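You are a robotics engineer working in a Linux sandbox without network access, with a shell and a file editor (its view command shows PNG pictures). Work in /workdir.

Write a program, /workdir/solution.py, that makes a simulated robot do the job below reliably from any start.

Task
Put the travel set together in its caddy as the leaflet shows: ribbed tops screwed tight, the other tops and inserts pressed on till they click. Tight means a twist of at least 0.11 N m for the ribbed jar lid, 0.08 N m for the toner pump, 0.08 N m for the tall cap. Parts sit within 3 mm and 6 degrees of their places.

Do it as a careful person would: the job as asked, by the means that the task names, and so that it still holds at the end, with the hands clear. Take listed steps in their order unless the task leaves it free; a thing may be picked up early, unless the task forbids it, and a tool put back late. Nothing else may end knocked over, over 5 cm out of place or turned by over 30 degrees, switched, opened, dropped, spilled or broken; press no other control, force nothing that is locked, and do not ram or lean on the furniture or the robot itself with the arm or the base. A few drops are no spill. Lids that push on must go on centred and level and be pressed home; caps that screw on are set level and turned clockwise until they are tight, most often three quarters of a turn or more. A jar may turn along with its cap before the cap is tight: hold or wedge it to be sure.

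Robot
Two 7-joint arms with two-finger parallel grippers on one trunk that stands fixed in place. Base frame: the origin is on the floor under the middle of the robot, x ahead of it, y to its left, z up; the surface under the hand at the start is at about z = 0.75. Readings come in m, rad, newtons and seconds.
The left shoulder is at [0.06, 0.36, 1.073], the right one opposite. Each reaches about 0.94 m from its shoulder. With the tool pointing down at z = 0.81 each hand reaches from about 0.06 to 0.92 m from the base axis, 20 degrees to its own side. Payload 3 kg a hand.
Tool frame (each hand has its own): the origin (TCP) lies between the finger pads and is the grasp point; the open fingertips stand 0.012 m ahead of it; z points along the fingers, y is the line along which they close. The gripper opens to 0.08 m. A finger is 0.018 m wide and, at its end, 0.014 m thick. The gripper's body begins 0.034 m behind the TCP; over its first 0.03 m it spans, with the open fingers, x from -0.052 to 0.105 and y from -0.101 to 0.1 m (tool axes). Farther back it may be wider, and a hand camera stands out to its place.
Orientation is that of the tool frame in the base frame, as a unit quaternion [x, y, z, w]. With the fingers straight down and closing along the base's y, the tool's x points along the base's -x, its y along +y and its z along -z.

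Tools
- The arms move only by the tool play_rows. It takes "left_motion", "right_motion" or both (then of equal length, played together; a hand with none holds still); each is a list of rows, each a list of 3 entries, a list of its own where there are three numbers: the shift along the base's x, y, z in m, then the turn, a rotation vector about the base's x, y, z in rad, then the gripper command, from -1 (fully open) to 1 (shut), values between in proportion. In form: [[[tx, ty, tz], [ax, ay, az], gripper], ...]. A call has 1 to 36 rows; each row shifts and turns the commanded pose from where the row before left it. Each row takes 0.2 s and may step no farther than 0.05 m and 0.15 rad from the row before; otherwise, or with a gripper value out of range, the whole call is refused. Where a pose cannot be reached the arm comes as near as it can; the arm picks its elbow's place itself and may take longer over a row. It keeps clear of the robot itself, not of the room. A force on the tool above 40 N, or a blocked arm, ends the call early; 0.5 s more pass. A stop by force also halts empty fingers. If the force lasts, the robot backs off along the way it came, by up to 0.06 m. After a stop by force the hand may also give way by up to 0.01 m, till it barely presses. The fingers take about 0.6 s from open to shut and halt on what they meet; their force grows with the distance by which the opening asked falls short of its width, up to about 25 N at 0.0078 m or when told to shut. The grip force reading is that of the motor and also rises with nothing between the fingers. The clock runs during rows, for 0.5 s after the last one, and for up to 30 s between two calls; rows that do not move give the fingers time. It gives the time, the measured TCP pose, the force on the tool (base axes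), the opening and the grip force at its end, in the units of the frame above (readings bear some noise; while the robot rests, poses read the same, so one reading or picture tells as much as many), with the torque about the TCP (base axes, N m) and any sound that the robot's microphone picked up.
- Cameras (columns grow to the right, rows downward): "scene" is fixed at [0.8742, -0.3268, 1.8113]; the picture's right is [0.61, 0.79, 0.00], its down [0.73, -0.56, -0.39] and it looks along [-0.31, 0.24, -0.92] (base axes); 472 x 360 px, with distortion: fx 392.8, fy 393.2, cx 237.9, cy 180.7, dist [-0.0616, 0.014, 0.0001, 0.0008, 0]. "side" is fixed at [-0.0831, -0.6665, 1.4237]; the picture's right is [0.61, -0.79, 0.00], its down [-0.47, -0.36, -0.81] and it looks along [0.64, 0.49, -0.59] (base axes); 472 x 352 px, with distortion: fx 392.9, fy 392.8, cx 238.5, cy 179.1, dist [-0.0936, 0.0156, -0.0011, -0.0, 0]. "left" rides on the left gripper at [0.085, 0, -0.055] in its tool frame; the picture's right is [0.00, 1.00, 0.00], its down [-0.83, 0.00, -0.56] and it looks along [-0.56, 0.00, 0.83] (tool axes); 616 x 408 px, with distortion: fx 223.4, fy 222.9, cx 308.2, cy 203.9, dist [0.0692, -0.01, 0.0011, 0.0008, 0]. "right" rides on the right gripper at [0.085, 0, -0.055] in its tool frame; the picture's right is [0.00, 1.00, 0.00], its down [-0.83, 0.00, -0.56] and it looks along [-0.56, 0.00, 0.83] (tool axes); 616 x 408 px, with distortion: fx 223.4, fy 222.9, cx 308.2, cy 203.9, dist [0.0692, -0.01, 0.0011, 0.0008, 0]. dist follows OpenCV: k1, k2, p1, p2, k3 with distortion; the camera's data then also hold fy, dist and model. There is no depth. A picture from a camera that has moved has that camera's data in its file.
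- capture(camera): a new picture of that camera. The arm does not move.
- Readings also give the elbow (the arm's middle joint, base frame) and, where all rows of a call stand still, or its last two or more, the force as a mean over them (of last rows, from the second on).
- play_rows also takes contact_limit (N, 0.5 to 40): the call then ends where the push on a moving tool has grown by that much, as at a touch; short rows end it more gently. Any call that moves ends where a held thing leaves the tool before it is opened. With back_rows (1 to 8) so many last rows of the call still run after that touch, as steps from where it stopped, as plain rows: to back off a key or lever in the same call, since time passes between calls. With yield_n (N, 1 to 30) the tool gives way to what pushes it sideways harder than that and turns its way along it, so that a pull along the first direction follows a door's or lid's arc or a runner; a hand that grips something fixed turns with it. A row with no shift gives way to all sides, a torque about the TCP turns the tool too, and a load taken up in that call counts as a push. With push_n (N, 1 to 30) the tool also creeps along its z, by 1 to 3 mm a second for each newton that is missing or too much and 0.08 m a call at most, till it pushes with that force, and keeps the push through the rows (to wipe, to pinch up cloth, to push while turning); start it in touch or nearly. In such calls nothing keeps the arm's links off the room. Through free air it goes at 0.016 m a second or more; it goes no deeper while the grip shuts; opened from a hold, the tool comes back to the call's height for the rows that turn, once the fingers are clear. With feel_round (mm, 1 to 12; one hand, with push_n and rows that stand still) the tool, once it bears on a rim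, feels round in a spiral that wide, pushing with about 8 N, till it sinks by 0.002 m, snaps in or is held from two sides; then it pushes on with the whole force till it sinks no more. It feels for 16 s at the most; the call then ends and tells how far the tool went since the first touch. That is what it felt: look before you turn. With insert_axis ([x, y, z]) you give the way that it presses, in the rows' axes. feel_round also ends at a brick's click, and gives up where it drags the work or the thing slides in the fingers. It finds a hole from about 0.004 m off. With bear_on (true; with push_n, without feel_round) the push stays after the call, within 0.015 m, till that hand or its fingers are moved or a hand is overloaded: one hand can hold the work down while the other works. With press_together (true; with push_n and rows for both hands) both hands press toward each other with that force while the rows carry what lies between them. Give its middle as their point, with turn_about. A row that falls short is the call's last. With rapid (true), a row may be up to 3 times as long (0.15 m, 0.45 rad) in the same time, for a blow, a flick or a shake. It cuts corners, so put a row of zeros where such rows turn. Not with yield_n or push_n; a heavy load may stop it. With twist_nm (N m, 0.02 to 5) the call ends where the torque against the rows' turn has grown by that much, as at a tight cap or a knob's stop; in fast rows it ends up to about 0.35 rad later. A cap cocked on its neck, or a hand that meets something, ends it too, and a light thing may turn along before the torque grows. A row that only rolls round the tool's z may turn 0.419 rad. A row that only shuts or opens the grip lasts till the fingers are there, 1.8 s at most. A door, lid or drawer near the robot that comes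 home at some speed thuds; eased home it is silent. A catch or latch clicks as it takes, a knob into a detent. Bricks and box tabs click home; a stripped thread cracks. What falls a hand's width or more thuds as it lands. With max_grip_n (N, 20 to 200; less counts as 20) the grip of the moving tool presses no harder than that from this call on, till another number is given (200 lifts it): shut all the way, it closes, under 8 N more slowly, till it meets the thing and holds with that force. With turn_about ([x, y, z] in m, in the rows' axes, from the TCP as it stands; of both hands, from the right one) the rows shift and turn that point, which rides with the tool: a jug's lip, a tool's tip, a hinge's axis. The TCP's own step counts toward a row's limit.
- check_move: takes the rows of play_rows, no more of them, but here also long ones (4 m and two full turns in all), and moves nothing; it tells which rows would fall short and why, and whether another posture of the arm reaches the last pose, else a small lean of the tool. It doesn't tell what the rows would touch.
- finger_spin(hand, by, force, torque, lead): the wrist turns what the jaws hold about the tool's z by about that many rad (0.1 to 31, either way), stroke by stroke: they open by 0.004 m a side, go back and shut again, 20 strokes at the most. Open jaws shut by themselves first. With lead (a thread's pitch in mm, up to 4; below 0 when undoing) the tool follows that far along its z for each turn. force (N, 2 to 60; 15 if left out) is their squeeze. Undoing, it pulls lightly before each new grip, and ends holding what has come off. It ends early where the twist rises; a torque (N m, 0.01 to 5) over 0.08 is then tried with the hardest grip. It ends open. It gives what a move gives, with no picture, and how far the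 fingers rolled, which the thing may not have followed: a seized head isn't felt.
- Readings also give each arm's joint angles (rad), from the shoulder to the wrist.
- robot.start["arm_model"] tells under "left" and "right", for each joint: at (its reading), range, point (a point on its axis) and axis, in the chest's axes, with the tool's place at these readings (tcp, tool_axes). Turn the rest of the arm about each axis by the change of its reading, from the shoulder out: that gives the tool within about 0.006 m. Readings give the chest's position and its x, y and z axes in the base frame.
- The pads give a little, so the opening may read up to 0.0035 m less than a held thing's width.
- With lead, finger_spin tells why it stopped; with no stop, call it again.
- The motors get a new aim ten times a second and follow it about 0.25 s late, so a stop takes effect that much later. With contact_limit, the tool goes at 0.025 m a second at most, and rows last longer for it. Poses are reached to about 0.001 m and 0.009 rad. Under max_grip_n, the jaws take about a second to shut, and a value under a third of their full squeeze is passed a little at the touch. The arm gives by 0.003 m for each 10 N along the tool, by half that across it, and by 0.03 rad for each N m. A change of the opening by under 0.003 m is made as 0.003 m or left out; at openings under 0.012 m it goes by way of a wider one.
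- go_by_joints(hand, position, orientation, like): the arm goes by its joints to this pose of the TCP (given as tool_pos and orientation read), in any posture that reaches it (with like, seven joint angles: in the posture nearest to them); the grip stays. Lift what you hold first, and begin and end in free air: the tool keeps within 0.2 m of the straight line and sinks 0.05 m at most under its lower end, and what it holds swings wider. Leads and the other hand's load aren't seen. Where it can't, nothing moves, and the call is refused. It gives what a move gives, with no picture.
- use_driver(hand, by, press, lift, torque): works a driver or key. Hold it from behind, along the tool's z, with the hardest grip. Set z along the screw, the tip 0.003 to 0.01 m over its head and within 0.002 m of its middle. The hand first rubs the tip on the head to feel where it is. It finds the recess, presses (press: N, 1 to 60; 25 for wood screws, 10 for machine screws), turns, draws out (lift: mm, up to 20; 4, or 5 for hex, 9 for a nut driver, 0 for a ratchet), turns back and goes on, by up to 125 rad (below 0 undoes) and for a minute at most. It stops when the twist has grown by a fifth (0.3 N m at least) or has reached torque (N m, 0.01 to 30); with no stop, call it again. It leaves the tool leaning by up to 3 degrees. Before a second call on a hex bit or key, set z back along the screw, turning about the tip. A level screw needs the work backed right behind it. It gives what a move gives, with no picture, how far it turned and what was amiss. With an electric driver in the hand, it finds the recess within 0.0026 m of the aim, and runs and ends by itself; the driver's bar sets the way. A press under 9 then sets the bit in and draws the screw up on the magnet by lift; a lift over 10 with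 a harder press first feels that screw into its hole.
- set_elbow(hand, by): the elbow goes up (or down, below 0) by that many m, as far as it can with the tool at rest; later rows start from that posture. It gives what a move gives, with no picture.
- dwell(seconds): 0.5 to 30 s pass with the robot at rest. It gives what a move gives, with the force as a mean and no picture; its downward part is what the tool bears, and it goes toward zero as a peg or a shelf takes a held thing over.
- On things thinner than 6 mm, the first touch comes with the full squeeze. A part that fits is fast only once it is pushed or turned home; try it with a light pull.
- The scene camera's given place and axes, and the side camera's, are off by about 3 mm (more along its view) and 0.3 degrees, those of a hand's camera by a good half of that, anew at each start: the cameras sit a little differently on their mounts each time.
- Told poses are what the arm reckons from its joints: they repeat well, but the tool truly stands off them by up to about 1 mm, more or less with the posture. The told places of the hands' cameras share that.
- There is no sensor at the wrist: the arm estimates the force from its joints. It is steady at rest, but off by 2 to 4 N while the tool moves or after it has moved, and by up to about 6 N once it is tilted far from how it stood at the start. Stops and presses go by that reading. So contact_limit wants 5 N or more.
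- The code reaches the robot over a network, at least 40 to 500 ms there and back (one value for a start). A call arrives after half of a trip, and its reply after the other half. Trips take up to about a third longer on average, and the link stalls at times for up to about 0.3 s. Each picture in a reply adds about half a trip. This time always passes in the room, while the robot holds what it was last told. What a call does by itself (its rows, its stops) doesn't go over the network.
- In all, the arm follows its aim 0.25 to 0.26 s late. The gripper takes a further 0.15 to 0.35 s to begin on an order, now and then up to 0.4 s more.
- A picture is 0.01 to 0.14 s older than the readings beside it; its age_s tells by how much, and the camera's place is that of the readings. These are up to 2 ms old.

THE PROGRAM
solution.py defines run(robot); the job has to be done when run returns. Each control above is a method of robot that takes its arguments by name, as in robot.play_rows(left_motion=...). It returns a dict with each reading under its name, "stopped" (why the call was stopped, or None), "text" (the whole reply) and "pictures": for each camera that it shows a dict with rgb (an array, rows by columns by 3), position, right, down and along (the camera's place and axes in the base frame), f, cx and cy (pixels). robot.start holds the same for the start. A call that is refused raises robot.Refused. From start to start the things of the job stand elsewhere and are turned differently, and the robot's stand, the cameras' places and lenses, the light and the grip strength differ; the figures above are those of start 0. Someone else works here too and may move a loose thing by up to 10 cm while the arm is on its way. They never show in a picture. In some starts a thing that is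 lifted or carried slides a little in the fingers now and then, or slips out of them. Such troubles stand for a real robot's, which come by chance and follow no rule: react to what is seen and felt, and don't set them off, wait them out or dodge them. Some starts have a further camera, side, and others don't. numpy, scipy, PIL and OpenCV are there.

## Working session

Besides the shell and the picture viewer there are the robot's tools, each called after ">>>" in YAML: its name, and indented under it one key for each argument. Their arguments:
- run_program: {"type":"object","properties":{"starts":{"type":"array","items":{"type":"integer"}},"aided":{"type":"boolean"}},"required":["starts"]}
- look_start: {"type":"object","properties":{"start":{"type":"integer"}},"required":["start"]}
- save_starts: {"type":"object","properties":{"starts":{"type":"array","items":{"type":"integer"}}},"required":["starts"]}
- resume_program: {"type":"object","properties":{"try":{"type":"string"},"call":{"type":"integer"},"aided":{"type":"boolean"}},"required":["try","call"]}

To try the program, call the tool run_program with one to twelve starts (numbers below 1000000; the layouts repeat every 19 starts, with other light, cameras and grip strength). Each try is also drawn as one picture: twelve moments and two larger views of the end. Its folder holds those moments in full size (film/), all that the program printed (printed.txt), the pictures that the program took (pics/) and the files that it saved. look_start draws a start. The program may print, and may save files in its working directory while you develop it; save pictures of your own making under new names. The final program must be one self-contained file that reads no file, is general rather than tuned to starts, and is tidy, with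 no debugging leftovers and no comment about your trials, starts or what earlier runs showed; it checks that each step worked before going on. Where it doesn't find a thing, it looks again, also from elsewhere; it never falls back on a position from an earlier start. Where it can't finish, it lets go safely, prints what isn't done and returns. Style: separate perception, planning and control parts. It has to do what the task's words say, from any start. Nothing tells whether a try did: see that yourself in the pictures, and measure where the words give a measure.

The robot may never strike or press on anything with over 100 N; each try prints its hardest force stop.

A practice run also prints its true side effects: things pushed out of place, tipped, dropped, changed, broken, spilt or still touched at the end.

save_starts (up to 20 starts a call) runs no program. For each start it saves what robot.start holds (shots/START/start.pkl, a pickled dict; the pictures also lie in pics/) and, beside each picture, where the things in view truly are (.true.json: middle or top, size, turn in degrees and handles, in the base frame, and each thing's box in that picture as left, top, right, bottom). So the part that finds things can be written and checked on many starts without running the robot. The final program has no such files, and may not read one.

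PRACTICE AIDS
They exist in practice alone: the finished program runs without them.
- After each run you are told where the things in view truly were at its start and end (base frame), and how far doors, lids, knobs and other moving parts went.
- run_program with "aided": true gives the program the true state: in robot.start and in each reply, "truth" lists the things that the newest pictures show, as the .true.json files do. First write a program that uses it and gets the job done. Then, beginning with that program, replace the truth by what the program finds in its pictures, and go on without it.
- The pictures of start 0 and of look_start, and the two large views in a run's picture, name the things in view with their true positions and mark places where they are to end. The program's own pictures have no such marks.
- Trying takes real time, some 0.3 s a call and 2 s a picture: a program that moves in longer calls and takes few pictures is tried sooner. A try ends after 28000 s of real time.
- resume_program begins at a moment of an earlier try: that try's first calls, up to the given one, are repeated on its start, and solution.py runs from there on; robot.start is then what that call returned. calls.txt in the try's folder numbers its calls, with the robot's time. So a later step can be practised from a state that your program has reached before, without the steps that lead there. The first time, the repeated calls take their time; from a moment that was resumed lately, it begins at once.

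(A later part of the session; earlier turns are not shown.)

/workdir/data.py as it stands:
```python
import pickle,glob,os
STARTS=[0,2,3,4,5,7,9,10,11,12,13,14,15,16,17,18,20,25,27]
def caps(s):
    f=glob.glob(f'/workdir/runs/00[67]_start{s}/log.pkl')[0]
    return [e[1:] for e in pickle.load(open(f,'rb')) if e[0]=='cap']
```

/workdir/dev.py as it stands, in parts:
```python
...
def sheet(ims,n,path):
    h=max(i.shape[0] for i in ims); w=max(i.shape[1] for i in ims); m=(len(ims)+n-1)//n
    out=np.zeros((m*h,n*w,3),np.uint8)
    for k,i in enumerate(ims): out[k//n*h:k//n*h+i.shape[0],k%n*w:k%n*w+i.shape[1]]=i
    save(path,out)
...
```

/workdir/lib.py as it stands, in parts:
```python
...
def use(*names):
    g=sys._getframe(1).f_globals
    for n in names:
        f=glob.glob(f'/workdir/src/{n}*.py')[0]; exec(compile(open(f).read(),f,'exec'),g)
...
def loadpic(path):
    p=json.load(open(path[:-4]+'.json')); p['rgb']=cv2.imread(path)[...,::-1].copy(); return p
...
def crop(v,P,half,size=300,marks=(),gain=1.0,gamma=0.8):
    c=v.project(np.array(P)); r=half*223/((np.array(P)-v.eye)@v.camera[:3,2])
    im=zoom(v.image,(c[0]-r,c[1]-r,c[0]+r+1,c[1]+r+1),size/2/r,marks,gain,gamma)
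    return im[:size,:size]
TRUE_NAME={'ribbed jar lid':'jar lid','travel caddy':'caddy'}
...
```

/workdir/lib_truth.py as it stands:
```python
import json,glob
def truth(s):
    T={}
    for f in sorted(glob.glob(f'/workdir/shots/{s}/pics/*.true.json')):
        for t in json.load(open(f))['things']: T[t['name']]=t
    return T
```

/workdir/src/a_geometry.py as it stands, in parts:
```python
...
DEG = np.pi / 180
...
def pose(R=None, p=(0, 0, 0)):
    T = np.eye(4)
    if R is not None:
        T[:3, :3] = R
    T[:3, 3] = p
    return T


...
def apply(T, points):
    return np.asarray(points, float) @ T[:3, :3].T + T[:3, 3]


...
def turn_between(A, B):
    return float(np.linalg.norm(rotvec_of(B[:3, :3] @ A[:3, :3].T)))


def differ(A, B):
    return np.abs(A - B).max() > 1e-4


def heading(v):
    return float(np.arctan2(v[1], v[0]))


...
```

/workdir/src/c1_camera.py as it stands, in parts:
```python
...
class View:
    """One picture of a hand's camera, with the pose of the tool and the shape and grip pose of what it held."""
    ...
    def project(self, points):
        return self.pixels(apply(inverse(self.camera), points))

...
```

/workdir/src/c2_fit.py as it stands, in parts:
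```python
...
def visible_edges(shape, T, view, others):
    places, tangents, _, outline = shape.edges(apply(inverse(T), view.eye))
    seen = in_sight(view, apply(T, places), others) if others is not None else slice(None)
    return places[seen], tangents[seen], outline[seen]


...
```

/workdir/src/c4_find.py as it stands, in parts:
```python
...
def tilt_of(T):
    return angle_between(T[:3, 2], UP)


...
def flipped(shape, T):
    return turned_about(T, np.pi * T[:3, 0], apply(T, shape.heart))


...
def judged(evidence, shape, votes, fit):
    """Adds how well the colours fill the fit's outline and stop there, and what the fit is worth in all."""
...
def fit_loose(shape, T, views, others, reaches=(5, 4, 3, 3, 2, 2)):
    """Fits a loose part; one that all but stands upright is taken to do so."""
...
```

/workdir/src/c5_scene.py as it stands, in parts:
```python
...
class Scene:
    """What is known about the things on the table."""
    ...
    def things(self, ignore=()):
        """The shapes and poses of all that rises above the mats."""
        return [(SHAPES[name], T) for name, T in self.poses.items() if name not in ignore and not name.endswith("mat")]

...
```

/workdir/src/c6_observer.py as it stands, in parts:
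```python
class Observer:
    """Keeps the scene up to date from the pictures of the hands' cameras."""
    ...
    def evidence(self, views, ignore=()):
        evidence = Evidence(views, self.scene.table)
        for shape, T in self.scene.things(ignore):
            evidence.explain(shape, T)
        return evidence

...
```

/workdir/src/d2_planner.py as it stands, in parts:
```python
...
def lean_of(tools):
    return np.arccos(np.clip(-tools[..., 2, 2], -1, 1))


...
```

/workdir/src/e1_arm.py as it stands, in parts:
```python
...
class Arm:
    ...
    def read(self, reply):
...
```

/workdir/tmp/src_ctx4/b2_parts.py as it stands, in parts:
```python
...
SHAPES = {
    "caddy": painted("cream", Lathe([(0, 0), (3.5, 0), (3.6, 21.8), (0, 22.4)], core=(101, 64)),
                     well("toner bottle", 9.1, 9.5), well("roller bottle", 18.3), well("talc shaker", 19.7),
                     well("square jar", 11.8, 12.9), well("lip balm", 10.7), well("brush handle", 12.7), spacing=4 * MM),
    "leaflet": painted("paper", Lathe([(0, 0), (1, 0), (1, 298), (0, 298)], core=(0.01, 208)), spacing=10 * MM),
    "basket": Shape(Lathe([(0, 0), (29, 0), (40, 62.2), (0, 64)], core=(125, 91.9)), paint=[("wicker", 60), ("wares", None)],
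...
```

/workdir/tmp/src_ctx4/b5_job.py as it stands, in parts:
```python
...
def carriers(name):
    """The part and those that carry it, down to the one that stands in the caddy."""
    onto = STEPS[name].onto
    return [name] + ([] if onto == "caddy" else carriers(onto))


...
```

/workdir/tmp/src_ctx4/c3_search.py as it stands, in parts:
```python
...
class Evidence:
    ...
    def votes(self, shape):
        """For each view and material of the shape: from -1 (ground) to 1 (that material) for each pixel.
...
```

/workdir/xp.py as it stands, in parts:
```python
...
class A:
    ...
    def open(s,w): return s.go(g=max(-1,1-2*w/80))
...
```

```bash
cd /workdir; cat > logv.py <<'E'
from lib import *
use('a_','b1','b2','b3','b4','b5','c1','c2','c3','c4','c5','c6','d1','d2')
def rundir(r):
    if '_' in str(r):
        a,b=str(r).split('_'); return f'/workdir/runs/{int(a):03d}_start{b}'
    return glob.glob(f'/workdir/runs/{int(r):03d}_start*')[0]
class Run:
    def __init__(s,r):
        s.dir=rundir(r); s.D=pickle.load(open(s.dir+'/log.pkl','rb')); s.log=s.D['log']
    def view(s,v):
        _,i,h,op,tool,mount,gain,load=v; f=glob.glob(s.dir+'/pics/*%03d_%s.png'%(i+1,h))[0]
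        w=View(loadpic(f),h,op,mount,load and (SHAPES[load[0]],load[1])); w.tool=tool; w.gain=gain; w.index=i; return w
    def scene(s,e):
        S=Scene(); S.poses=dict(e['before']); S.placed=list(e['placed']); S.table=s.D['table']; S.bare=s.D['bare']; return S
    def ops(s,*names): return [e for e in s.log if e['op'] in names]
def tru(e,n):
    for t in e.get('truth') or []:
        if TRUE_NAME.get(t['name'],t['name'])==n: return t
def err(e,n,T):
    t=tru(e,n)
    if T is None: return 'none'
    c=apply(T,SHAPES[n].middle)
    return ('e=%s tilt %.0f/%d'%(((c-t['centre'])*1000).round(1),tilt_of(T)/DEG,t['tilt'])) if t else 'p=%s tilt %.0f'%((c*1000).round(),tilt_of(T)/DEG)
def tool_of(o,h): return pose(Rotation.from_quat(o[h+'_orientation']).as_matrix(),o[h+'_tool_pos'])
def callstr(e):
    k=e['k']; o=e.get('reply')
    if o is None: return 'REFUSED %s %s'%(e['name'],e.get('refused'))
    if e['name']=='capture': return '%d capture'%e['call']
    h=k.get('hand') or ('left' if 'left_motion' in k else 'right'); T=tool_of(o,h); r=k.get(h+'_motion',[])
    return '%d t%.0f %s %s n%d d=%s %s-> %s yaw %.0f lean %.1f F=%s Mz %.2f w%.1f g%.0f %s %s'%(e['call'],o['time_s'],e['name'][:4],h[0],len(r),(np.sum([x[0] for x in r],0)*1000).round(1) if r else '',' '.join('%s=%s'%(a[:5],b) for a,b in k.items() if a in('contact_limit','push_n','twist_nm')),(T[:3,3]*1000).round(1),heading(-T[:3,0])/DEG,lean_of(T)/DEG,np.round(o[h+'_wrist_force']).astype(int),o[h+'_torque'][2],o[h+'_width']*1000,o[h+'_grasp_force'],(o['stopped'] or '')[:40],o.get('heard',''))
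def line(e):
    op,a=e['op'],e.get('args'); r=e.get('result'); x=' ERR '+e['error'][:90] if 'error' in e else ''
    if op=='call': return '      '+callstr(e)
    head='%s t%.0f %s'%(e['call'],e['t'] or 0,op)
    if op=='confirm': n=a[0]; return '%s %s %s: %s -> %s'%(head,n,r,err(e,n,e['before'].get(n)),err(e,n,e['after'].get(n)))
    if op=='next_move': return '%s %s -> %s cpu %.0f'%(head,a[0],r and '%s %s lean %.0f w%.0f %s'%(r[1],r[2],lean_of(r[3])/DEG,r[5]*1000,r[6]),e['cpu'])
    if op=='grip_seen': return '%s %s d=%s rot %.1f'%(head,a[0],((r-a[1])[:3,3]*1000).round(1),turn_between(r,a[1])/DEG)
    if op=='follow_socket':
        ch={n:((e['after'][n]-T)[:3,3]*1000).round(1) for n,T in e['before'].items() if n in('caddy','pump stand',carriers(a[0])[-1]) and n in e['after'] and differ(T,e['after'][n])}
        return '%s %s %s %s'%(head,a[0],r,' '.join('%s %s %s'%(n,d,err(e,n,e['after'][n])[:24] if tru(e,n) else '') for n,d in ch.items()))
    if op=='seen_seated': return '%s %s %s'%(head,a[0],err(e,a[0],r))
    if op=='find_parts': return '%s %s'%(head,' | '.join('%s %s'%(n,err(e,n,e['after'].get(n))) for n in a[0] if len(a[0])<5 or n not in e['after'] or (tru(e,n) and np.abs(apply(e['after'][n],SHAPES[n].middle)-tru(e,n)['centre']).max()>0.003)))
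    if op=='check_neighbours':
        gone=set(e['before'])-set(e['after']); return '%s %s'%(head,gone) if gone else None
    if op in('pick','find_socket','place') and not x: return None
    return '%s %s %s%s (%.0fs)'%(head,[b for b in a if isinstance(b,str)],r if isinstance(r,(bool,np.bool_)) else '',x,(e['t1'] or 0)-(e['t'] or 0))
if __name__=='__main__':
    R=Run(sys.argv[1]); lo,hi=(map(int,sys.argv[2:4]) if len(sys.argv)>3 else (0,1e9)); calls=len(sys.argv)>4
    for e in R.log:
        if lo<=(e.get('call') or lo)<=hi and (e['op']!='call' or calls or ('refused' in e and len(sys.argv)<4)):
            l=line(e)
            if l: print(l)
E
python logv.py 28 | head -120; cat tmp/mock.txt
```

```text
0 t0 survey []  (54s)
6 t13 find_fixtures [] True (0s)
27 t54 find_fixtures [] True (0s)
27 t54 find_parts 
27 t54 find_parts 
27 t54 next_move brush handle -> brush handle right lean 0 w24 seat cpu 1
27 t54 pick []  ERR Setback('the brush handle is not quite where it seemed to be') (29s)
31 t83 confirm brush handle True: e=[-1.  -0.7 -0.3] tilt 0/0 -> e=[-1.1 -0.5 -7.8] tilt 180/0
31 t83 next_move brush handle -> None cpu 9
31 t83 next_move lip balm -> lip balm left lean 0 w19 seat cpu 0
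36 t105 confirm lip balm True: e=[ 0.2 -0.1 -0.6] tilt 0/0 -> e=[ 0.4  0.5 -0.1] tilt 0/0
41 t115 insert ['left', 'seat']  (14s)
45 t121 grip_seen lip balm d=[0. 0. 0.] rot 0.0
45 t121 follow_socket lip balm True caddy [-0.4  0.5  0.5] e=[ 0.2  0.3 -0.2] tilt 
51 t133 check_seated ['left', 'lip balm'] True (0s)
52 t133 follow_socket lip balm True caddy [-0.2 -0.   0.3] e=[0.1 0.3 0.1] tilt 0/0
52 t133 seen_seated lip balm e=[0.5 0.2 0.1] tilt 0/0
52 t133 next_move square jar -> square jar right lean 0 w47 seat cpu 0
59 t148 confirm square jar True: e=[ 0.4 -0.   0.3] tilt 0/0 -> e=[-0.9 -0.4  0.6] tilt 0/0
62 t156 insert ['right', 'seat']  (14s)
66 t161 grip_seen square jar d=[0. 0. 0.] rot 0.0
66 t161 follow_socket square jar True caddy [-0.9 -0.5 -0.4] e=[-0.8 -0.3 -0.3] tilt 
73 t174 check_seated ['right', 'square jar'] True (0s)
74 t174 follow_socket square jar True caddy [ 0.   0.2 -0.1] e=[-0.8 -0.1 -0.4] tilt 
74 t174 seen_seated square jar e=[-0.7 -0.5  0.7] tilt 1/0
74 t174 next_move cream refill -> cream refill left lean 0 w33 seat cpu 0
79 t188 confirm cream refill True: e=[-0.  -0.1  0.6] tilt 0/0 -> e=[ 0.4 -0.   0.4] tilt 0/0
84 t198 insert ['left', 'seat']  (16s)
88 t204 grip_seen cream refill d=[0. 0. 0.] rot 0.0
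88 t204 follow_socket cream refill True caddy [1.2 0.4 0.3] e=[ 0.4  0.3 -0.1] tilt  square jar [1.7 0.8 0.4] e=[0.8 0.2 1.2] tilt 0/0
94 t217 check_seated ['left', 'cream refill'] True (0s)
95 t217 follow_socket cream refill True caddy [ 0.2 -0.2 -0.1] e=[ 0.6  0.1 -0.2] tilt  square jar [ 0.2  0.3 -0.1] e=[1.  0.5 1.1] tilt 0/0
95 t217 seen_seated cream refill e=[ 0.1 -0.4 -0.1] tilt 1/0
95 t217 next_move balm cap -> balm cap left lean 48 w20 floor cpu 3
95 t217 pick []  ERR Setback('the balm cap is not quite where it seemed to be') (13s)
101 t231 confirm balm cap True: e=[ 0.1 -0.5  0.4] tilt 88/89 -> e=[ 0.4 -0.2  1.7] tilt 92/89
101 t231 next_move balm cap -> balm cap left lean 13 w20 floor cpu 4
105 t240 confirm balm cap True: e=[ 0.4 -0.2  1.7] tilt 92/89 -> e=[ 0.3 -0.9  1.3] tilt 94/89
110 t250 set_down ['left', 'floor']  (13s)
112 t255 grip_seen balm cap d=[0. 0. 0.] rot 0.0
116 t263 next_move balm cap -> balm cap left lean 50 w20 floor cpu 2
116 t263 pick []  ERR Setback('the balm cap is not quite where it seemed to be') (10s)
120 t274 confirm balm cap True: e=[ 0.9  1.1 -0.8] tilt 90/90 -> e=[-0.2  0.9 -0. ] tilt 92/90
120 t274 next_move balm cap -> balm cap left lean 47 w20 floor cpu 2
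120 t274 pick []  ERR Setback('the balm cap is not quite where it seemed to be') (7s)
124 t280 confirm balm cap True: e=[-0.2  0.9 -0. ] tilt 92/90 -> e=[ 0.8  0.2 -0.2] tilt 83/90
124 t280 next_move balm cap -> balm cap left lean 39 w20 floor cpu 1
124 t280 pick []  ERR Setback('the fingers did not get hold of the balm cap') (16s)
128 t291 confirm balm cap True: e=[ 0.8  0.2 -0.2] tilt 83/90 -> e=[-0.1  0.2 -0.2] tilt 90/90
131 t296 next_move balm cap -> balm cap left lean 0 w20 floor cpu 2
135 t303 confirm balm cap True: e=[-0.1  0.2 -0.2] tilt 90/90 -> e=[0.  0.7 0.7] tilt 90/90
140 t313 set_down ['left', 'floor']  (12s)
142 t316 grip_seen balm cap d=[0.5 0.1 1.4] rot 0.4
146 t324 next_move balm cap -> balm cap left lean 50 w20 floor cpu 2
146 t324 pick []  ERR Setback('the balm cap is not quite where it seemed to be') (8s)
150 t332 confirm balm cap True: e=[ 0.1  0.1 -0.8] tilt 90/90 -> e=[0.1 0.3 0.9] tilt 91/90
150 t332 next_move balm cap -> balm cap left lean 14 w20 floor cpu 4
150 t332 pick []  ERR Setback('the balm cap is not quite where it seemed to be') (10s)
154 t341 confirm balm cap True: e=[0.1 0.3 0.9] tilt 91/90 -> e=[ 1.2  0.8 -1.2] tilt 86/90
154 t341 next_move balm cap -> balm cap left lean 51 w20 floor cpu 4
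154 t341 pick []  ERR Setback('the balm cap is not quite where it seemed to be') (10s)
158 t351 confirm balm cap True: e=[ 1.2  0.8 -1.2] tilt 86/90 -> e=[0.  0.3 0.5] tilt 91/90
158 t351 next_move balm cap -> balm cap left lean 14 w20 floor cpu 4
158 t351 pick []  ERR Setback('the balm cap is not quite where it seemed to be') (10s)
162 t361 confirm balm cap True: e=[0.  0.3 0.5] tilt 91/90 -> e=[ 1.2  0.7 -0.6] tilt 85/90
162 t361 next_move balm cap -> balm cap left lean 50 w20 floor cpu 5
162 t361 pick []  ERR Setback('the balm cap is not quite where it seemed to be') (10s)
166 t371 confirm balm cap True: e=[ 1.2  0.7 -0.6] tilt 85/90 -> e=[ 0.2 -0.1  0.3] tilt 90/90
166 t371 next_move balm cap -> balm cap left lean 15 w20 floor cpu 4
166 t371 pick []  ERR Setback('the balm cap is not quite where it seemed to be') (9s)
170 t380 confirm balm cap True: e=[ 0.2 -0.1  0.3] tilt 90/90 -> e=[ 1.5  1.2 -2.1] tilt 85/90
170 t380 next_move jar lid -> jar lid right lean 0 w48 seat cpu 0
175 t395 confirm jar lid True: e=[ 0.4 -0.4  0.6] tilt 0/0 -> e=[-0.5 -0.6  1.1] tilt 0/0
178 t402 insert ['right', 'seat']  (14s)
182 t407 grip_seen jar lid d=[0. 0. 0.] rot 0.0
182 t407 follow_socket jar lid True caddy [-1.3 -0.4 -0.1] e=[-0.7 -0.4 -0.3] tilt  square jar [-1.2 -0.4 -0.2] e=[-0.1  0.1  0.9] tilt 
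186 t416 screw_on ['right', 'jar lid']  (49s)
202 t465 check_seated ['right', 'jar lid'] True (0s)
203 t465 follow_socket jar lid True caddy [-2.1 -0.8 -0.1] e=[-0.8 -0.1 -0.4] tilt  square jar [-0.2 -0.9 -0.2] e=[-0.4  0.2  0.6] tilt 
203 t465 seen_seated jar lid e=[-0.8 -0.1 -0. ] tilt 1/0
203 t465 square_up ['right', 'jar lid'] True (10s)
209 t475 follow_socket jar lid True caddy [ 0.2 -0.  -0.1] e=[-0.6 -0.2 -0.5] tilt  square jar [-0.   0.1 -0.1] e=[-1.4 -0.6  0.5] tilt 
209 t475 square_up ['right', 'jar lid'] False (0s)
209 t475 next_move talc shaker -> talc shaker right lean 0 w38 seat cpu 0
209 t475 pick []  ERR Setback('the talc shaker is not quite where it seemed to be') (6s)
213 t481 confirm talc shaker True: e=[-1. -0. -0.] tilt 0/0 -> e=[-0.5  0.2 -5.7] tilt 179/0
213 t481 next_move talc shaker -> talc shaker right lean 44 w38 floor cpu 2
219 t494 confirm talc shaker True: e=[-0.5  0.2 -5.7] tilt 179/0 -> e=[-0.9  0.5 -4.9] tilt 178/0
222 t502 set_down ['right', 'floor']  (13s)
224 t507 grip_seen talc shaker d=[0. 0. 0.] rot 0.0
228 t515 next_move talc shaker -> talc shaker right lean 50 w38 floor cpu 12
228 t515 pick []  ERR Setback('the talc shaker is not quite where it seemed to be') (21s)
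232 t536 confirm talc shaker True: e=[-6.3  6.  -0.1] tilt 90/90 -> e=[-0.7  1.1 -0.4] tilt 88/90
232 t536 next_move talc shaker -> talc shaker right lean 48 w38 floor cpu 13
238 t560 confirm talc shaker True: e=[-0.7  1.1 -0.4] tilt 88/90 -> e=[-0.1  0.4  0.3] tilt 90/90
241 t568 set_down ['right', 'floor']  (16s)
245 t576 grip_seen talc shaker d=[-0.9 -0.1  1.4] rot 2.0
249 t584 next_move talc shaker -> talc shaker right lean 0 w38 seat cpu 0
249 t584 pick []  ERR Setback('the talc shaker is not quite where it seemed to be') (6s)
253 t590 confirm talc shaker True: e=[-0.   2.  -0.4] tilt 0/0 -> e=[-1.   0.8 -6.2] tilt 179/0
253 t590 next_move talc shaker -> talc shaker right lean 44 w38 floor cpu 2
253 t590 pick []  ERR Setback('the talc shaker is not quite where it seemed to be') (8s)
257 t598 confirm talc shaker True: e=[-1.   0.8 -6.2] tilt 179/0 -> e=[ 0.3  1.  -0.7] tilt 0/0
257 t598 next_move talc shaker -> talc shaker right lean 0 w38 seat cpu 0
257 t598 pick []  ERR Setback('the talc shaker is not quite where it seemed to be') (8s)
261 t606 confirm talc shaker True: e=[ 0.3  1.  -0.7] tilt 0/0 -> e=[-1.3  0.8 -6.1] tilt 179/0
261 t606 next_move talc shaker -> talc shaker right lean 44 w38 floor cpu 2
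261 t606 pick []  ERR Setback('the talc shaker is not quite where it seemed to be') (10s)
265 t617 confirm talc shaker True: e=[-1.3  0.8 -6.1] tilt 179/0 -> e=[ 0.2  1.3 -0.6] tilt 0/0
265 t617 next_move talc shaker -> talc shaker right lean 0 w38 seat cpu 0
265 t617 pick []  ERR Setback('the talc shaker is not quite where it seemed to be') (9s)
269 t625 confirm talc shaker True: e=[ 0.2  1.3 -0.6] tilt 0/0 -> e=[-1.1  0.8 -6.2] tilt 179/0
269 t625 next_move talc shaker -> talc shaker right lean 44 w38 floor cpu 2
269 t625 pick []  ERR Setback('the talc shaker is not quite where it seemed to be') (9s)
273 t634 confirm talc shaker True: e=[-1.1  0.8 -6.2] tilt 179/0 -> e=[-0.   1.4 -0.5] tilt 0/0
273 t634 next_move talc shaker -> talc shaker right lean 0 w38 seat cpu 0
273 t634 pick []  ERR Setback('the talc shaker is not quite where it seemed to be') (7s)
277 t641 confirm talc shaker True: e=[-0.   1.4 -0.5] tilt 0/0 -> e=[-1.1  0.7 -6.3] tilt 179/0
277 t641 next_move talc shaker -> talc shaker right lean 44 w38 floor cpu 2
277 t641 pick []  ERR Setback('the talc shaker is not quite where it seemed to be') (9s)
0 cpu 18 t 803 pics 106 jumps 5   balm cap:l 87>0f w20 5cm | toner pump:r 90>0s w27 16cm
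2 cpu 14 t 753 pics 103 jumps 3   toner pump:r 89>0s w27 6cm
3 cpu 24 t 854 pics 109 jumps 11   toner pump:r 90>0s w27 3cm | narrow cover:l 91>90f w26 14cm | narrow cover:r 90>0f w26 2cm
4 cpu 113 t 85 pics 17 jumps 2 LEFT ['brush handle', 'lip balm', 'square jar', 'brush head', 'cream refill', 'wide cover', 'balm cap', 'jar lid', 'talc shaker', 'roller bottle', 'toner bottle', 'sifter', 'ball holder', 'toner pump', 'talc cap', 'roller ball', 'pump button', 'tall cap', 'narrow cover']  brush handle:r 91>90f w54 9cm | SETBACK: THERE IS NO WAY FOR THE RIGHT HAND. | SETBACK: THERE IS NO WAY FOR THE RIGHT HAND. | SETBACK: THERE IS NO WAY FOR THE RIGHT HAND. | SETBACK: THERE IS NO WAY FOR THE RIGHT HAND
5 cpu 84 t 893 pics 115 jumps 9  ['unreach left [0.68 0.21 0.9 ] [ 0.38  0.41 -0.11  2.08 -1.46  0.5   2.08] []'] wide cover:r 63>90f w32 16cm | wide cover:r 90>0f w32 6cm | balm cap:l 0>0f w20 9cm | toner pump:l 87>90f w3 23cm | toner pump:l 90>0s w27 16cm
7 cpu 27 t 883 pics 109 jumps 5   slow jar lid 91 | toner pump:l 89>90f w3 31cm | toner pump:r 90>0s w27 21cm | talc cap:r 0>0f w37 9cm
9 cpu 55 t 908 pics 115 jumps 7   roller bottle:l 89>90f w34 11cm | roller bottle:r 90>0f w34 3cm | sifter:r 0>0f w32 7cm | toner pump:l 89>90f w27 24cm | toner pump:l 90>0s w27 23cm
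10 cpu 21 t 790 pics 106 jumps 5   toner pump:l 90>90f w27 6cm | toner pump:r 90>0s w27 12cm
11 cpu 57 t 853 pics 109 jumps 3   brush handle:r 50>0f w23 34cm | balm cap:l 87>0f w20 7cm | toner pump:l 90>0s w27 5cm
12 cpu 22 t 861 pics 112 jumps 5  ["unreach left [0.68 0.41 0.86] [ 0.22  0.47 -0.31  2.11 -1.42  0.32  2.08] ['contact_limit']"] tight balm cap 0.5 | roller bottle:l 68>0f w34 15cm | tight roller bottle 0.7 | toner pump:l 84>90f w27 16cm | toner pump:l 90>90f w27 5cm | toner pump:l 90>0s w27 22cm
13 cpu 118 t 92 pics 17 jumps 2 LEFT ['brush handle', 'lip balm', 'square jar', 'brush head', 'cream refill', 'wide cover', 'balm cap', 'jar lid', 'talc shaker', 'roller bottle', 'toner bottle', 'sifter', 'ball holder', 'toner pump', 'talc cap', 'roller ball', 'pump button', 'tall cap', 'narrow cover']  brush handle:r 90>90f w54 34cm | SETBACK: THERE IS NO WAY FOR THE RIGHT HAND. | SETBACK: THERE IS NO WAY FOR THE RIGHT HAND. | SETBACK: THERE IS NO WAY FOR THE RIGHT HAND. | SETBACK: THERE IS NO WAY FOR THE RIGHT HA
14 cpu 17 t 828 pics 109 jumps 6   roller ball:r 0>0f w20 23cm | tight roller ball 0.1 | ball holder:l 15>0f w26 4cm | toner pump:l 88>0s w27 26cm
15 cpu 26 t 847 pics 112 jumps 9   tight square jar 0.4 | toner pump:l 103>90f w27 14cm | toner pump:l 90>0n w27 39cm | pump button:l 0>0f w18 12cm | narrow cover:l 15>0f w26 16cm
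16 cpu 27 t 826 pics 106 jumps 5   balm cap:l 85>0f w20 5cm | toner pump:l 89>0s w27 13cm
17 cpu 34 t 886 pics 112 jumps 7   lip balm:r 90>90f w19 56cm | lip balm:r 90>0f w19 2cm | balm cap:l 87>0f w20 20cm | toner pump:r 89>0s w27 7cm
18 cpu 17 t 788 pics 103 jumps 3   toner pump:l 94>0s w27 5cm
20 cpu 17 t 804 pics 106 jumps 5   toner pump:l 89>90f w3 14cm | toner pump:l 90>0s w27 19cm
25 cpu 73 t 865 pics 112 jumps 6   toner bottle:l 0>0f w35 23cm | tight square jar 1.7 | talc shaker:r 58>0f w38 36cm | toner pump:l 90>0s w27 5cm | narrow cover:l 89>0f w26 15cm
27 cpu 37 t 883 pics 109 jumps 11   tight square jar 1.8 | toner pump:l 88>90f w27 25cm | toner pump:r 90>0s w27 21cm | narrow cover:l 89>0f w26 5cm
```

```bash
cd /workdir; cat > t.py <<'E'
from logv import *
R=Run(28); ims=[]
for e in R.ops('confirm'):
    if e['call'] in (31,213,150,154):
        n=e['args'][0]; V=[R.view(v) for v in e['args'][1]]; sh=SHAPES[n]; S=R.scene(e); ob=Observer(S); E=ob.evidence(V,(n,)); votes=E.votes(sh)
        F=[judged(E,sh,votes,fit_loose(sh,T,V,S.things((n,)),ob.CLOSE)) for T in (S.poses[n],flipped(sh,S.poses[n]))]
        print(n,[(round(f.support,2),round(f.fill,2),round(f.worth,2),f.points,round(tilt_of(f.pose)/DEG)) for f in F])
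        for v in V:
            for f in F:
                p,_,_=visible_edges(sh,f.pose,v,())
                ims.append(crop(v,apply(F[0].pose,sh.middle),sh.reach*1.15,300,[(v.project(apply(f.pose,p)),(0,255,0))]))
sheet(ims,4,'tmp/a.png')
E
python t.py
```

```text
Traceback (most recent call last):
  File "/workdir/t.py", line 5, in <module>
    n=e['args'][0]; V=[R.view(v) for v in e['args'][1]]; sh=SHAPES[n]; S=R.scene(e); ob=Observer(S); E=ob.evidence(V,(n,)); votes=E.votes(sh)
                       ~~~~~~^^^
  File "/workdir/logv.py", line 11, in view
    _,i,h,op,tool,mount,gain,load=v; f=glob.glob(s.dir+'/pics/*%03d_%s.png'%(i+1,h))[0]
                                       ~~~~~~~~~~~~~~~~~~~~~~~~~~~~~~~~~~~~~~~~~~~~~^^^
IndexError: list index out of range
```

View /workdir/tmp/a.png

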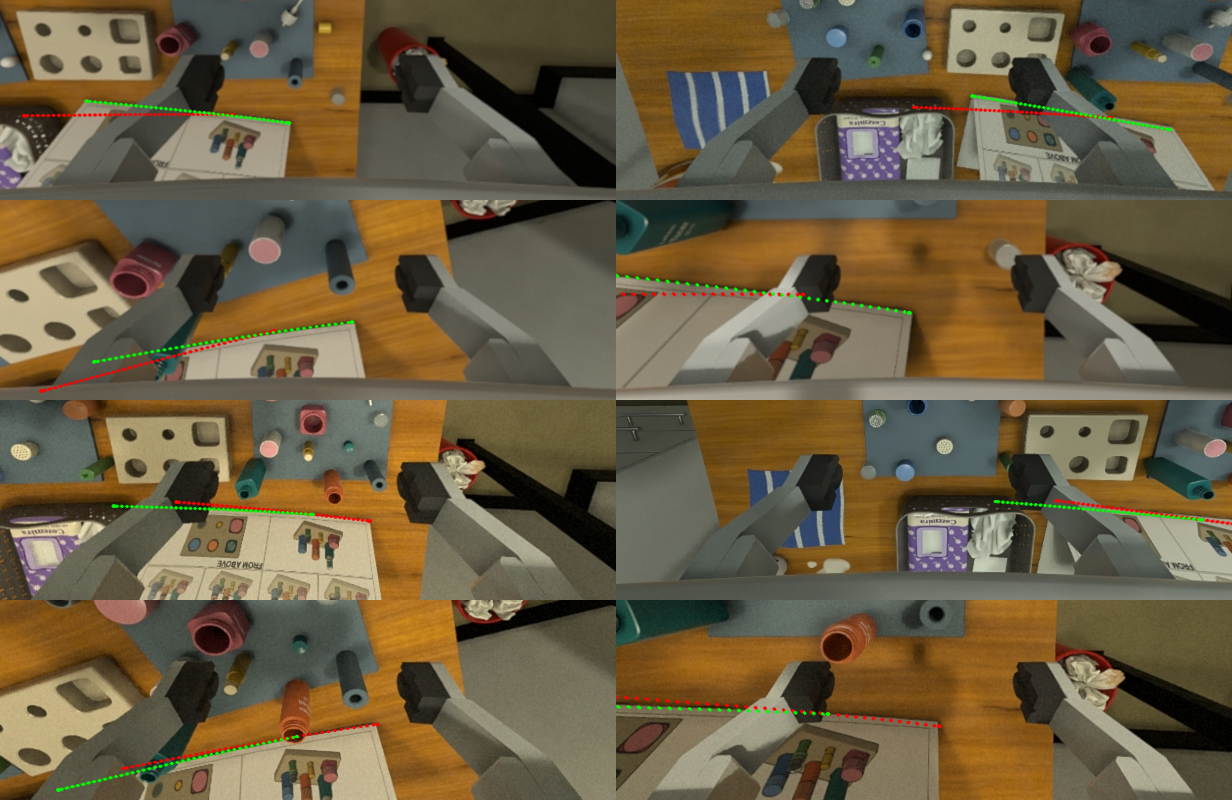

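```bash
cd /workdir; python - <<'E'
p='logv.py'; s=open(p).read()
s=s.replace("s.log=s.D['log']\n","s.log=s.D['log']\n        fs=sorted((f for f in glob.glob(s.dir+'/pics/*.png') if int(f.split('/')[-1].split('_')[0])>0),key=lambda f:int(f.split('/')[-1].split('_')[0])); cs=[e['call'] for e in s.log if e['op']=='call' and e['name']=='capture']\n        s.files=dict(zip(cs,fs[-len(cs):]))\n")
s=s.replace("f=glob.glob(s.dir+'/pics/*%03d_%s.png'%(i+1,h))[0]","f=s.files[i]")
open(p,'w').write(s)
E
python t.py
```

```text
brush handle [(0.59, 0.95, np.float64(1.61), 212, 0), (0.74, 0.94, np.float64(1.87), 152, 180)]
balm cap [(0.74, 0.9, np.float64(1.95), 147, 90), (0.71, 0.95, np.float64(1.94), 228, 83)]
balm cap [(0.63, 0.84, np.float64(1.76), 150, 96), (0.72, 0.85, np.float64(1.9), 221, 86)]
talc shaker [(0.61, 0.73, np.float64(1.46), 346, 0), (0.71, 0.85, np.float64(1.73), 228, 179)]
```

View /workdir/tmp/a.png

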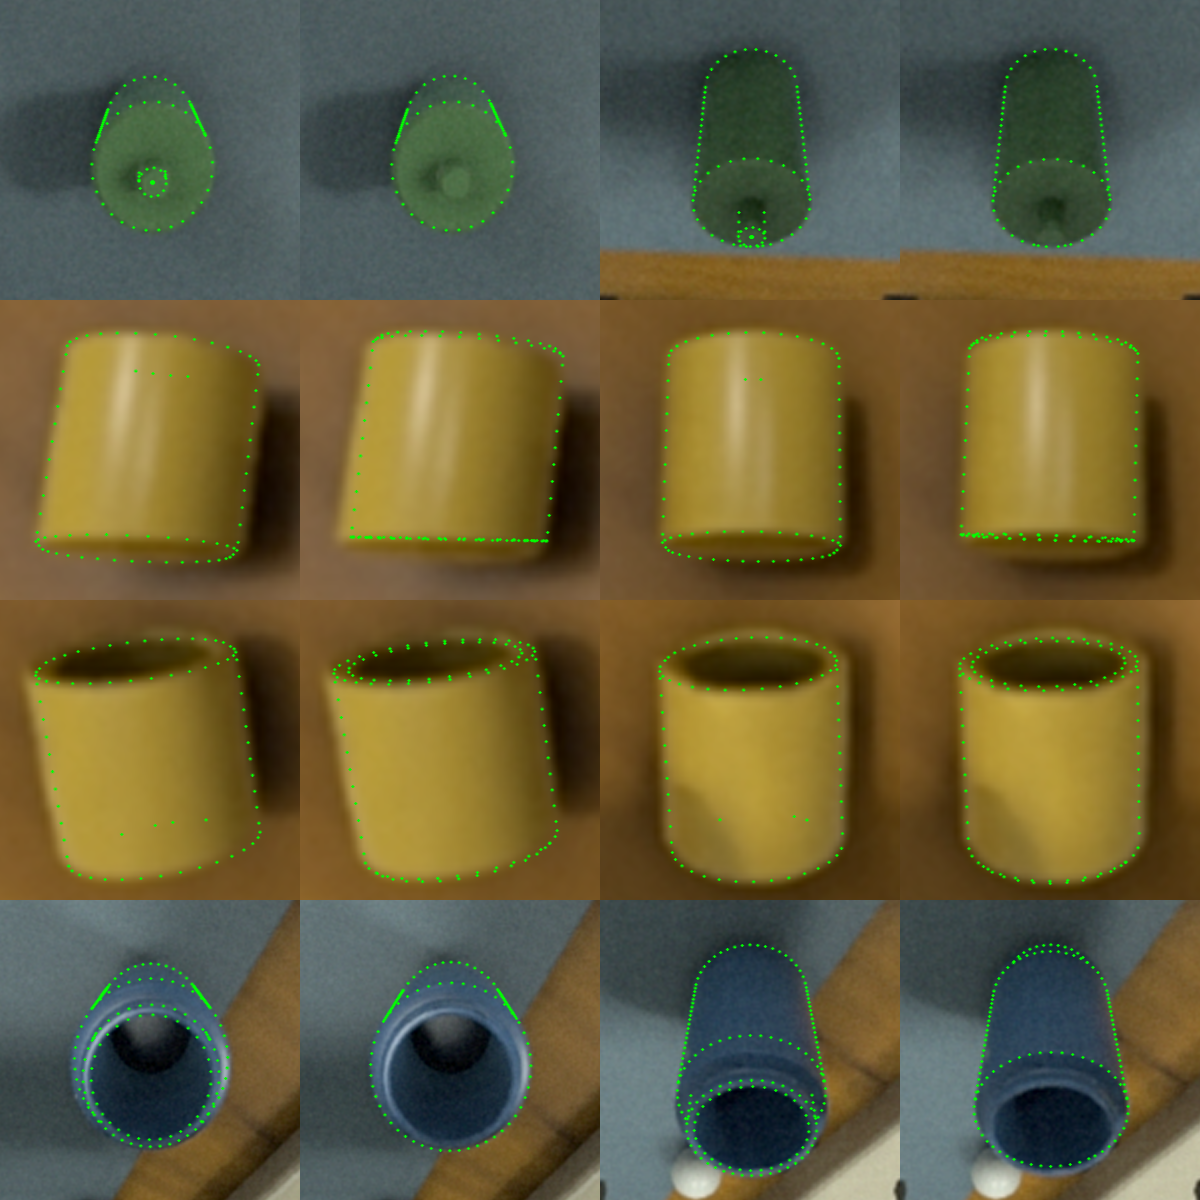

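```bash
cd /workdir; python logv.py 28 440 507 | cut -c1-200; python logv.py 28 178 209 c | cut -c1-200
```

```text
0 t0 survey []  (54s)
442 t1009 insert ['left', 'seat']  (20s)
446 t1015 grip_seen toner pump d=[0. 0. 0.] rot 0.0
446 t1015 follow_socket toner pump True caddy [0.5 0.3 0.2] e=[ 0.9  0.6 -0.3] tilt  toner bottle [ 0.4  0.4 -0. ] e=[0.4 0.3 0. ] tilt 0/0
449 t1029 screw_on ['left', 'toner pump']  (56s)
469 t1085 check_seated ['left', 'toner pump'] False (9s)
470 t1085 follow_socket toner pump True caddy [ 0.1 -0.3  0.3] e=[ 1.   0.3 -0. ] tilt  toner bottle [ 0.5 -0.7  0.4] e=[-0.2 -0.4  0.4] tilt 
470 t1085 seen_seated toner pump none
473 t1090 follow_socket toner pump True caddy [ 0.   0.2 -0. ] e=[ 1.1  0.5 -0. ] tilt  toner bottle [0.7 0.5 0.3] e=[0.5 0.1 0.7] tilt 0/0
473 t1090 seen_seated toner pump none
476 t1094 search ['toner pump']  (63s)
485 t1111 find_parts toner pump none
495 t1132 find_parts toner pump none
506 t1158 find_parts toner pump none
0 t0 survey []  (54s)
      178 t402 play r n2 d=[ 0.  0. 20.] -> [435.4   8.2 795.6] yaw 94 lean 0.1 F=[-2  0  0] Mz -0.09 w47.1 g25  
178 t402 insert ['right', 'seat']  (14s)
      179 t404 play r n7 d=[117.6 -44.6  65.8] -> [553.7 -36.6 861.5] yaw 86 lean 0.1 F=[-3 -2 -1] Mz -0.16 w47.1 g25  
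      180 capture
      181 t407 play r n4 d=[ -4.7 -59.8 -15.1] -> [548.6 -96.1 846.9] yaw 86 lean 0.5 F=[ 0 -1 -1] Mz -0.06 w47.1 g25  
      182 capture
182 t407 grip_seen jar lid d=[0. 0. 0.] rot 0.0
182 t407 follow_socket jar lid True caddy [-1.3 -0.4 -0.1] e=[-0.7 -0.4 -0.3] tilt  square jar [-1.2 -0.4 -0.2] e=[-0.1  0.1  0.9] tilt 
      183 t409 play r n3 d=[ -0.7  -0.7 -15.7] -> [547.9 -96.9 830.6] yaw 86 lean 0.3 F=[0 0 0] Mz -0.04 w47.1 g25  
      184 t410 play r n1 d=[-0.   0.1  0.6] -> [547.8 -97.5 831.6] yaw 86 lean 0.5 F=[-1  0 -2] Mz -0.08 w47.1 g25  
      185 t412 play r n1 d=[ 0.1  0.7 -0.4] -> [548.  -95.6 831.7] yaw 86 lean 0.3 F=[ 0  0 -2] Mz -0.06 w47.1 g25  
      186 t416 play r n16 d=[ -0.1  -1.2 -23.1] conta=7-> [548.5 -97.6 811.2] yaw 86 lean 0.1 F=[-3 -1  1] Mz -0.03 w47.1 g25 stopped in row 16 (right hand): the forc 
186 t416 screw_on ['right', 'jar lid']  (49s)
      187 t420 play r n17 d=[ 0.1 -0.1  0. ] push_=5 twist=0.2-> [548.2 -96.6 810. ] yaw -49 lean 0.3 F=[0 0 4] Mz -0.10 w47.1 g25  
      188 t422 play r n2 d=[0. 0. 0.] -> [548.  -96.7 810. ] yaw -49 lean 0.3 F=[-1 -1  0] Mz -0.10 w57.4 g0  
      189 t431 play r n36 d=[0.  0.3 0. ] -> [548.4 -97.8 808.2] yaw -124 lean 0.1 F=[ 0 -1  0] Mz 0.00 w57.4 g0  
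      190 t432 play r n1 d=[-0.2  1.2  2. ] -> [547.8 -96.1 809.2] yaw -124 lean 0.1 F=[0 0 1] Mz -0.01 w57.4 g0  
      191 t433 play r n1 d=[ 0.4 -0.5  1. ] -> [548.9 -96.5 811.2] yaw -124 lean 0.1 F=[0 1 1] Mz -0.09 w57.4 g0  
      192 t435 play r n2 d=[0. 0. 0.] -> [548.9 -96.5 811.2] yaw -124 lean 0.1 F=[0 1 1] Mz -0.09 w47.5 g25  
      193 t446 play r n35 d=[-0.  0.  0.] push_=5 twist=0.2-> [548.5 -96.4 808.5] yaw -39 lean 0.1 F=[-2 -2  4] Mz -0.12 w47.5 g25  
      194 t448 play r n2 d=[0. 0. 0.] -> [548.4 -96.5 808.5] yaw -39 lean 0.1 F=[ 0 -2 -1] Mz -0.16 w56.2 g0  
      195 t452 play r n17 d=[0.2 0.  0. ] -> [548.7 -96.3 805.9] yaw 91 lean 0.2 F=[-2  0 -1] Mz -0.08 w56.2 g0  
      196 t453 play r n1 d=[-0.2 -0.1  2.2] -> [548.4 -96.8 808.6] yaw 91 lean 0.3 F=[-3  0 -1] Mz -0.04 w56.2 g0  
      197 t455 play r n1 d=[ 0.1  0.4 -0.5] -> [548.5 -96.8 808.3] yaw 91 lean 0.6 F=[-2 -1  0] Mz 0.01 w56.2 g0  
      198 t457 play r n2 d=[0. 0. 0.] -> [548.2 -95.9 807.7] yaw 91 lean 0.3 F=[-2 -1  0] Mz 0.00 w47.1 g25  
      199 t460 play r n15 d=[0.1 0.1 0. ] push_=10 twist=0.2-> [548.9 -96.8 806.4] yaw 41 lean 0.5 F=[-1  0  0] Mz -0.02 w46.7 g24 stopped in row 14 (right hand): the torq 
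      200 t462 play r n15 d=[0.2 0.1 0. ] push_=10 twist=0.2-> [548.9 -96.5 806.2] yaw 40 lean 0.4 F=[0 0 1] Mz -0.11 w46.7 g24 stopped in row 2 (right hand): the torqu 
      201 t463 play r n2 d=[0. 0. 0.] -> [548.9 -96.5 806.2] yaw 40 lean 0.4 F=[-1  0  1] Mz -0.13 w57.0 g0  
      202 t465 play r n2 d=[-0.3  0.2 45. ] -> [548.8 -96.5 851. ] yaw 39 lean 0.4 F=[-1 -2 -2] Mz -0.15 w57.0 g0  
202 t465 check_seated ['right', 'jar lid'] True (0s)
      203 capture
203 t465 follow_socket jar lid True caddy [-2.1 -0.8 -0.1] e=[-0.8 -0.1 -0.4] tilt  square jar [-0.2 -0.9 -0.2] e=[-0.4  0.2  0.6] tilt 
203 t465 seen_seated jar lid e=[-0.8 -0.1 -0. ] tilt 1/0
203 t465 square_up ['right', 'jar lid'] True (10s)
      204 t468 play r n4 d=[ -1.2  -1.3 -43.4] conta=8-> [547.3 -98.2 807.7] yaw 40 lean 0.1 F=[1 0 0] Mz -0.04 w57.0 g0  
      205 t471 play r n2 d=[0. 0. 0.] -> [547.2 -98.1 807.8] yaw 40 lean 0.1 F=[1 0 0] Mz -0.08 w46.7 g25  
      206 t472 play r n2 d=[ 0. -0.  0.] -> [547.3 -97.5 807.8] yaw 43 lean 0.2 F=[0 0 0] Mz -0.02 w46.7 g25  
      207 t474 play r n2 d=[0. 0. 0.] -> [547.4 -97.5 807.8] yaw 43 lean 0.2 F=[0 0 0] Mz -0.01 w57.0 g0  
      208 t475 play r n2 d=[ 0.1 -0.1 45. ] -> [547.7 -97.7 853.3] yaw 43 lean 0.1 F=[ 0  2 -2] Mz -0.09 w57.0 g0  
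      209 capture
209 t475 follow_socket jar lid True caddy [ 0.2 -0.  -0.1] e=[-0.6 -0.2 -0.5] tilt  square jar [-0.   0.1 -0.1] e=[-1.4 -0.6  0.5] tilt 
209 t475 square_up ['right', 'jar lid'] False (0s)
209 t475 next_move talc shaker -> talc shaker right lean 0 w38 seat cpu 0
209 t475 pick []  ERR Setback('the talc shaker is not quite where it seemed to be') (6s)
```

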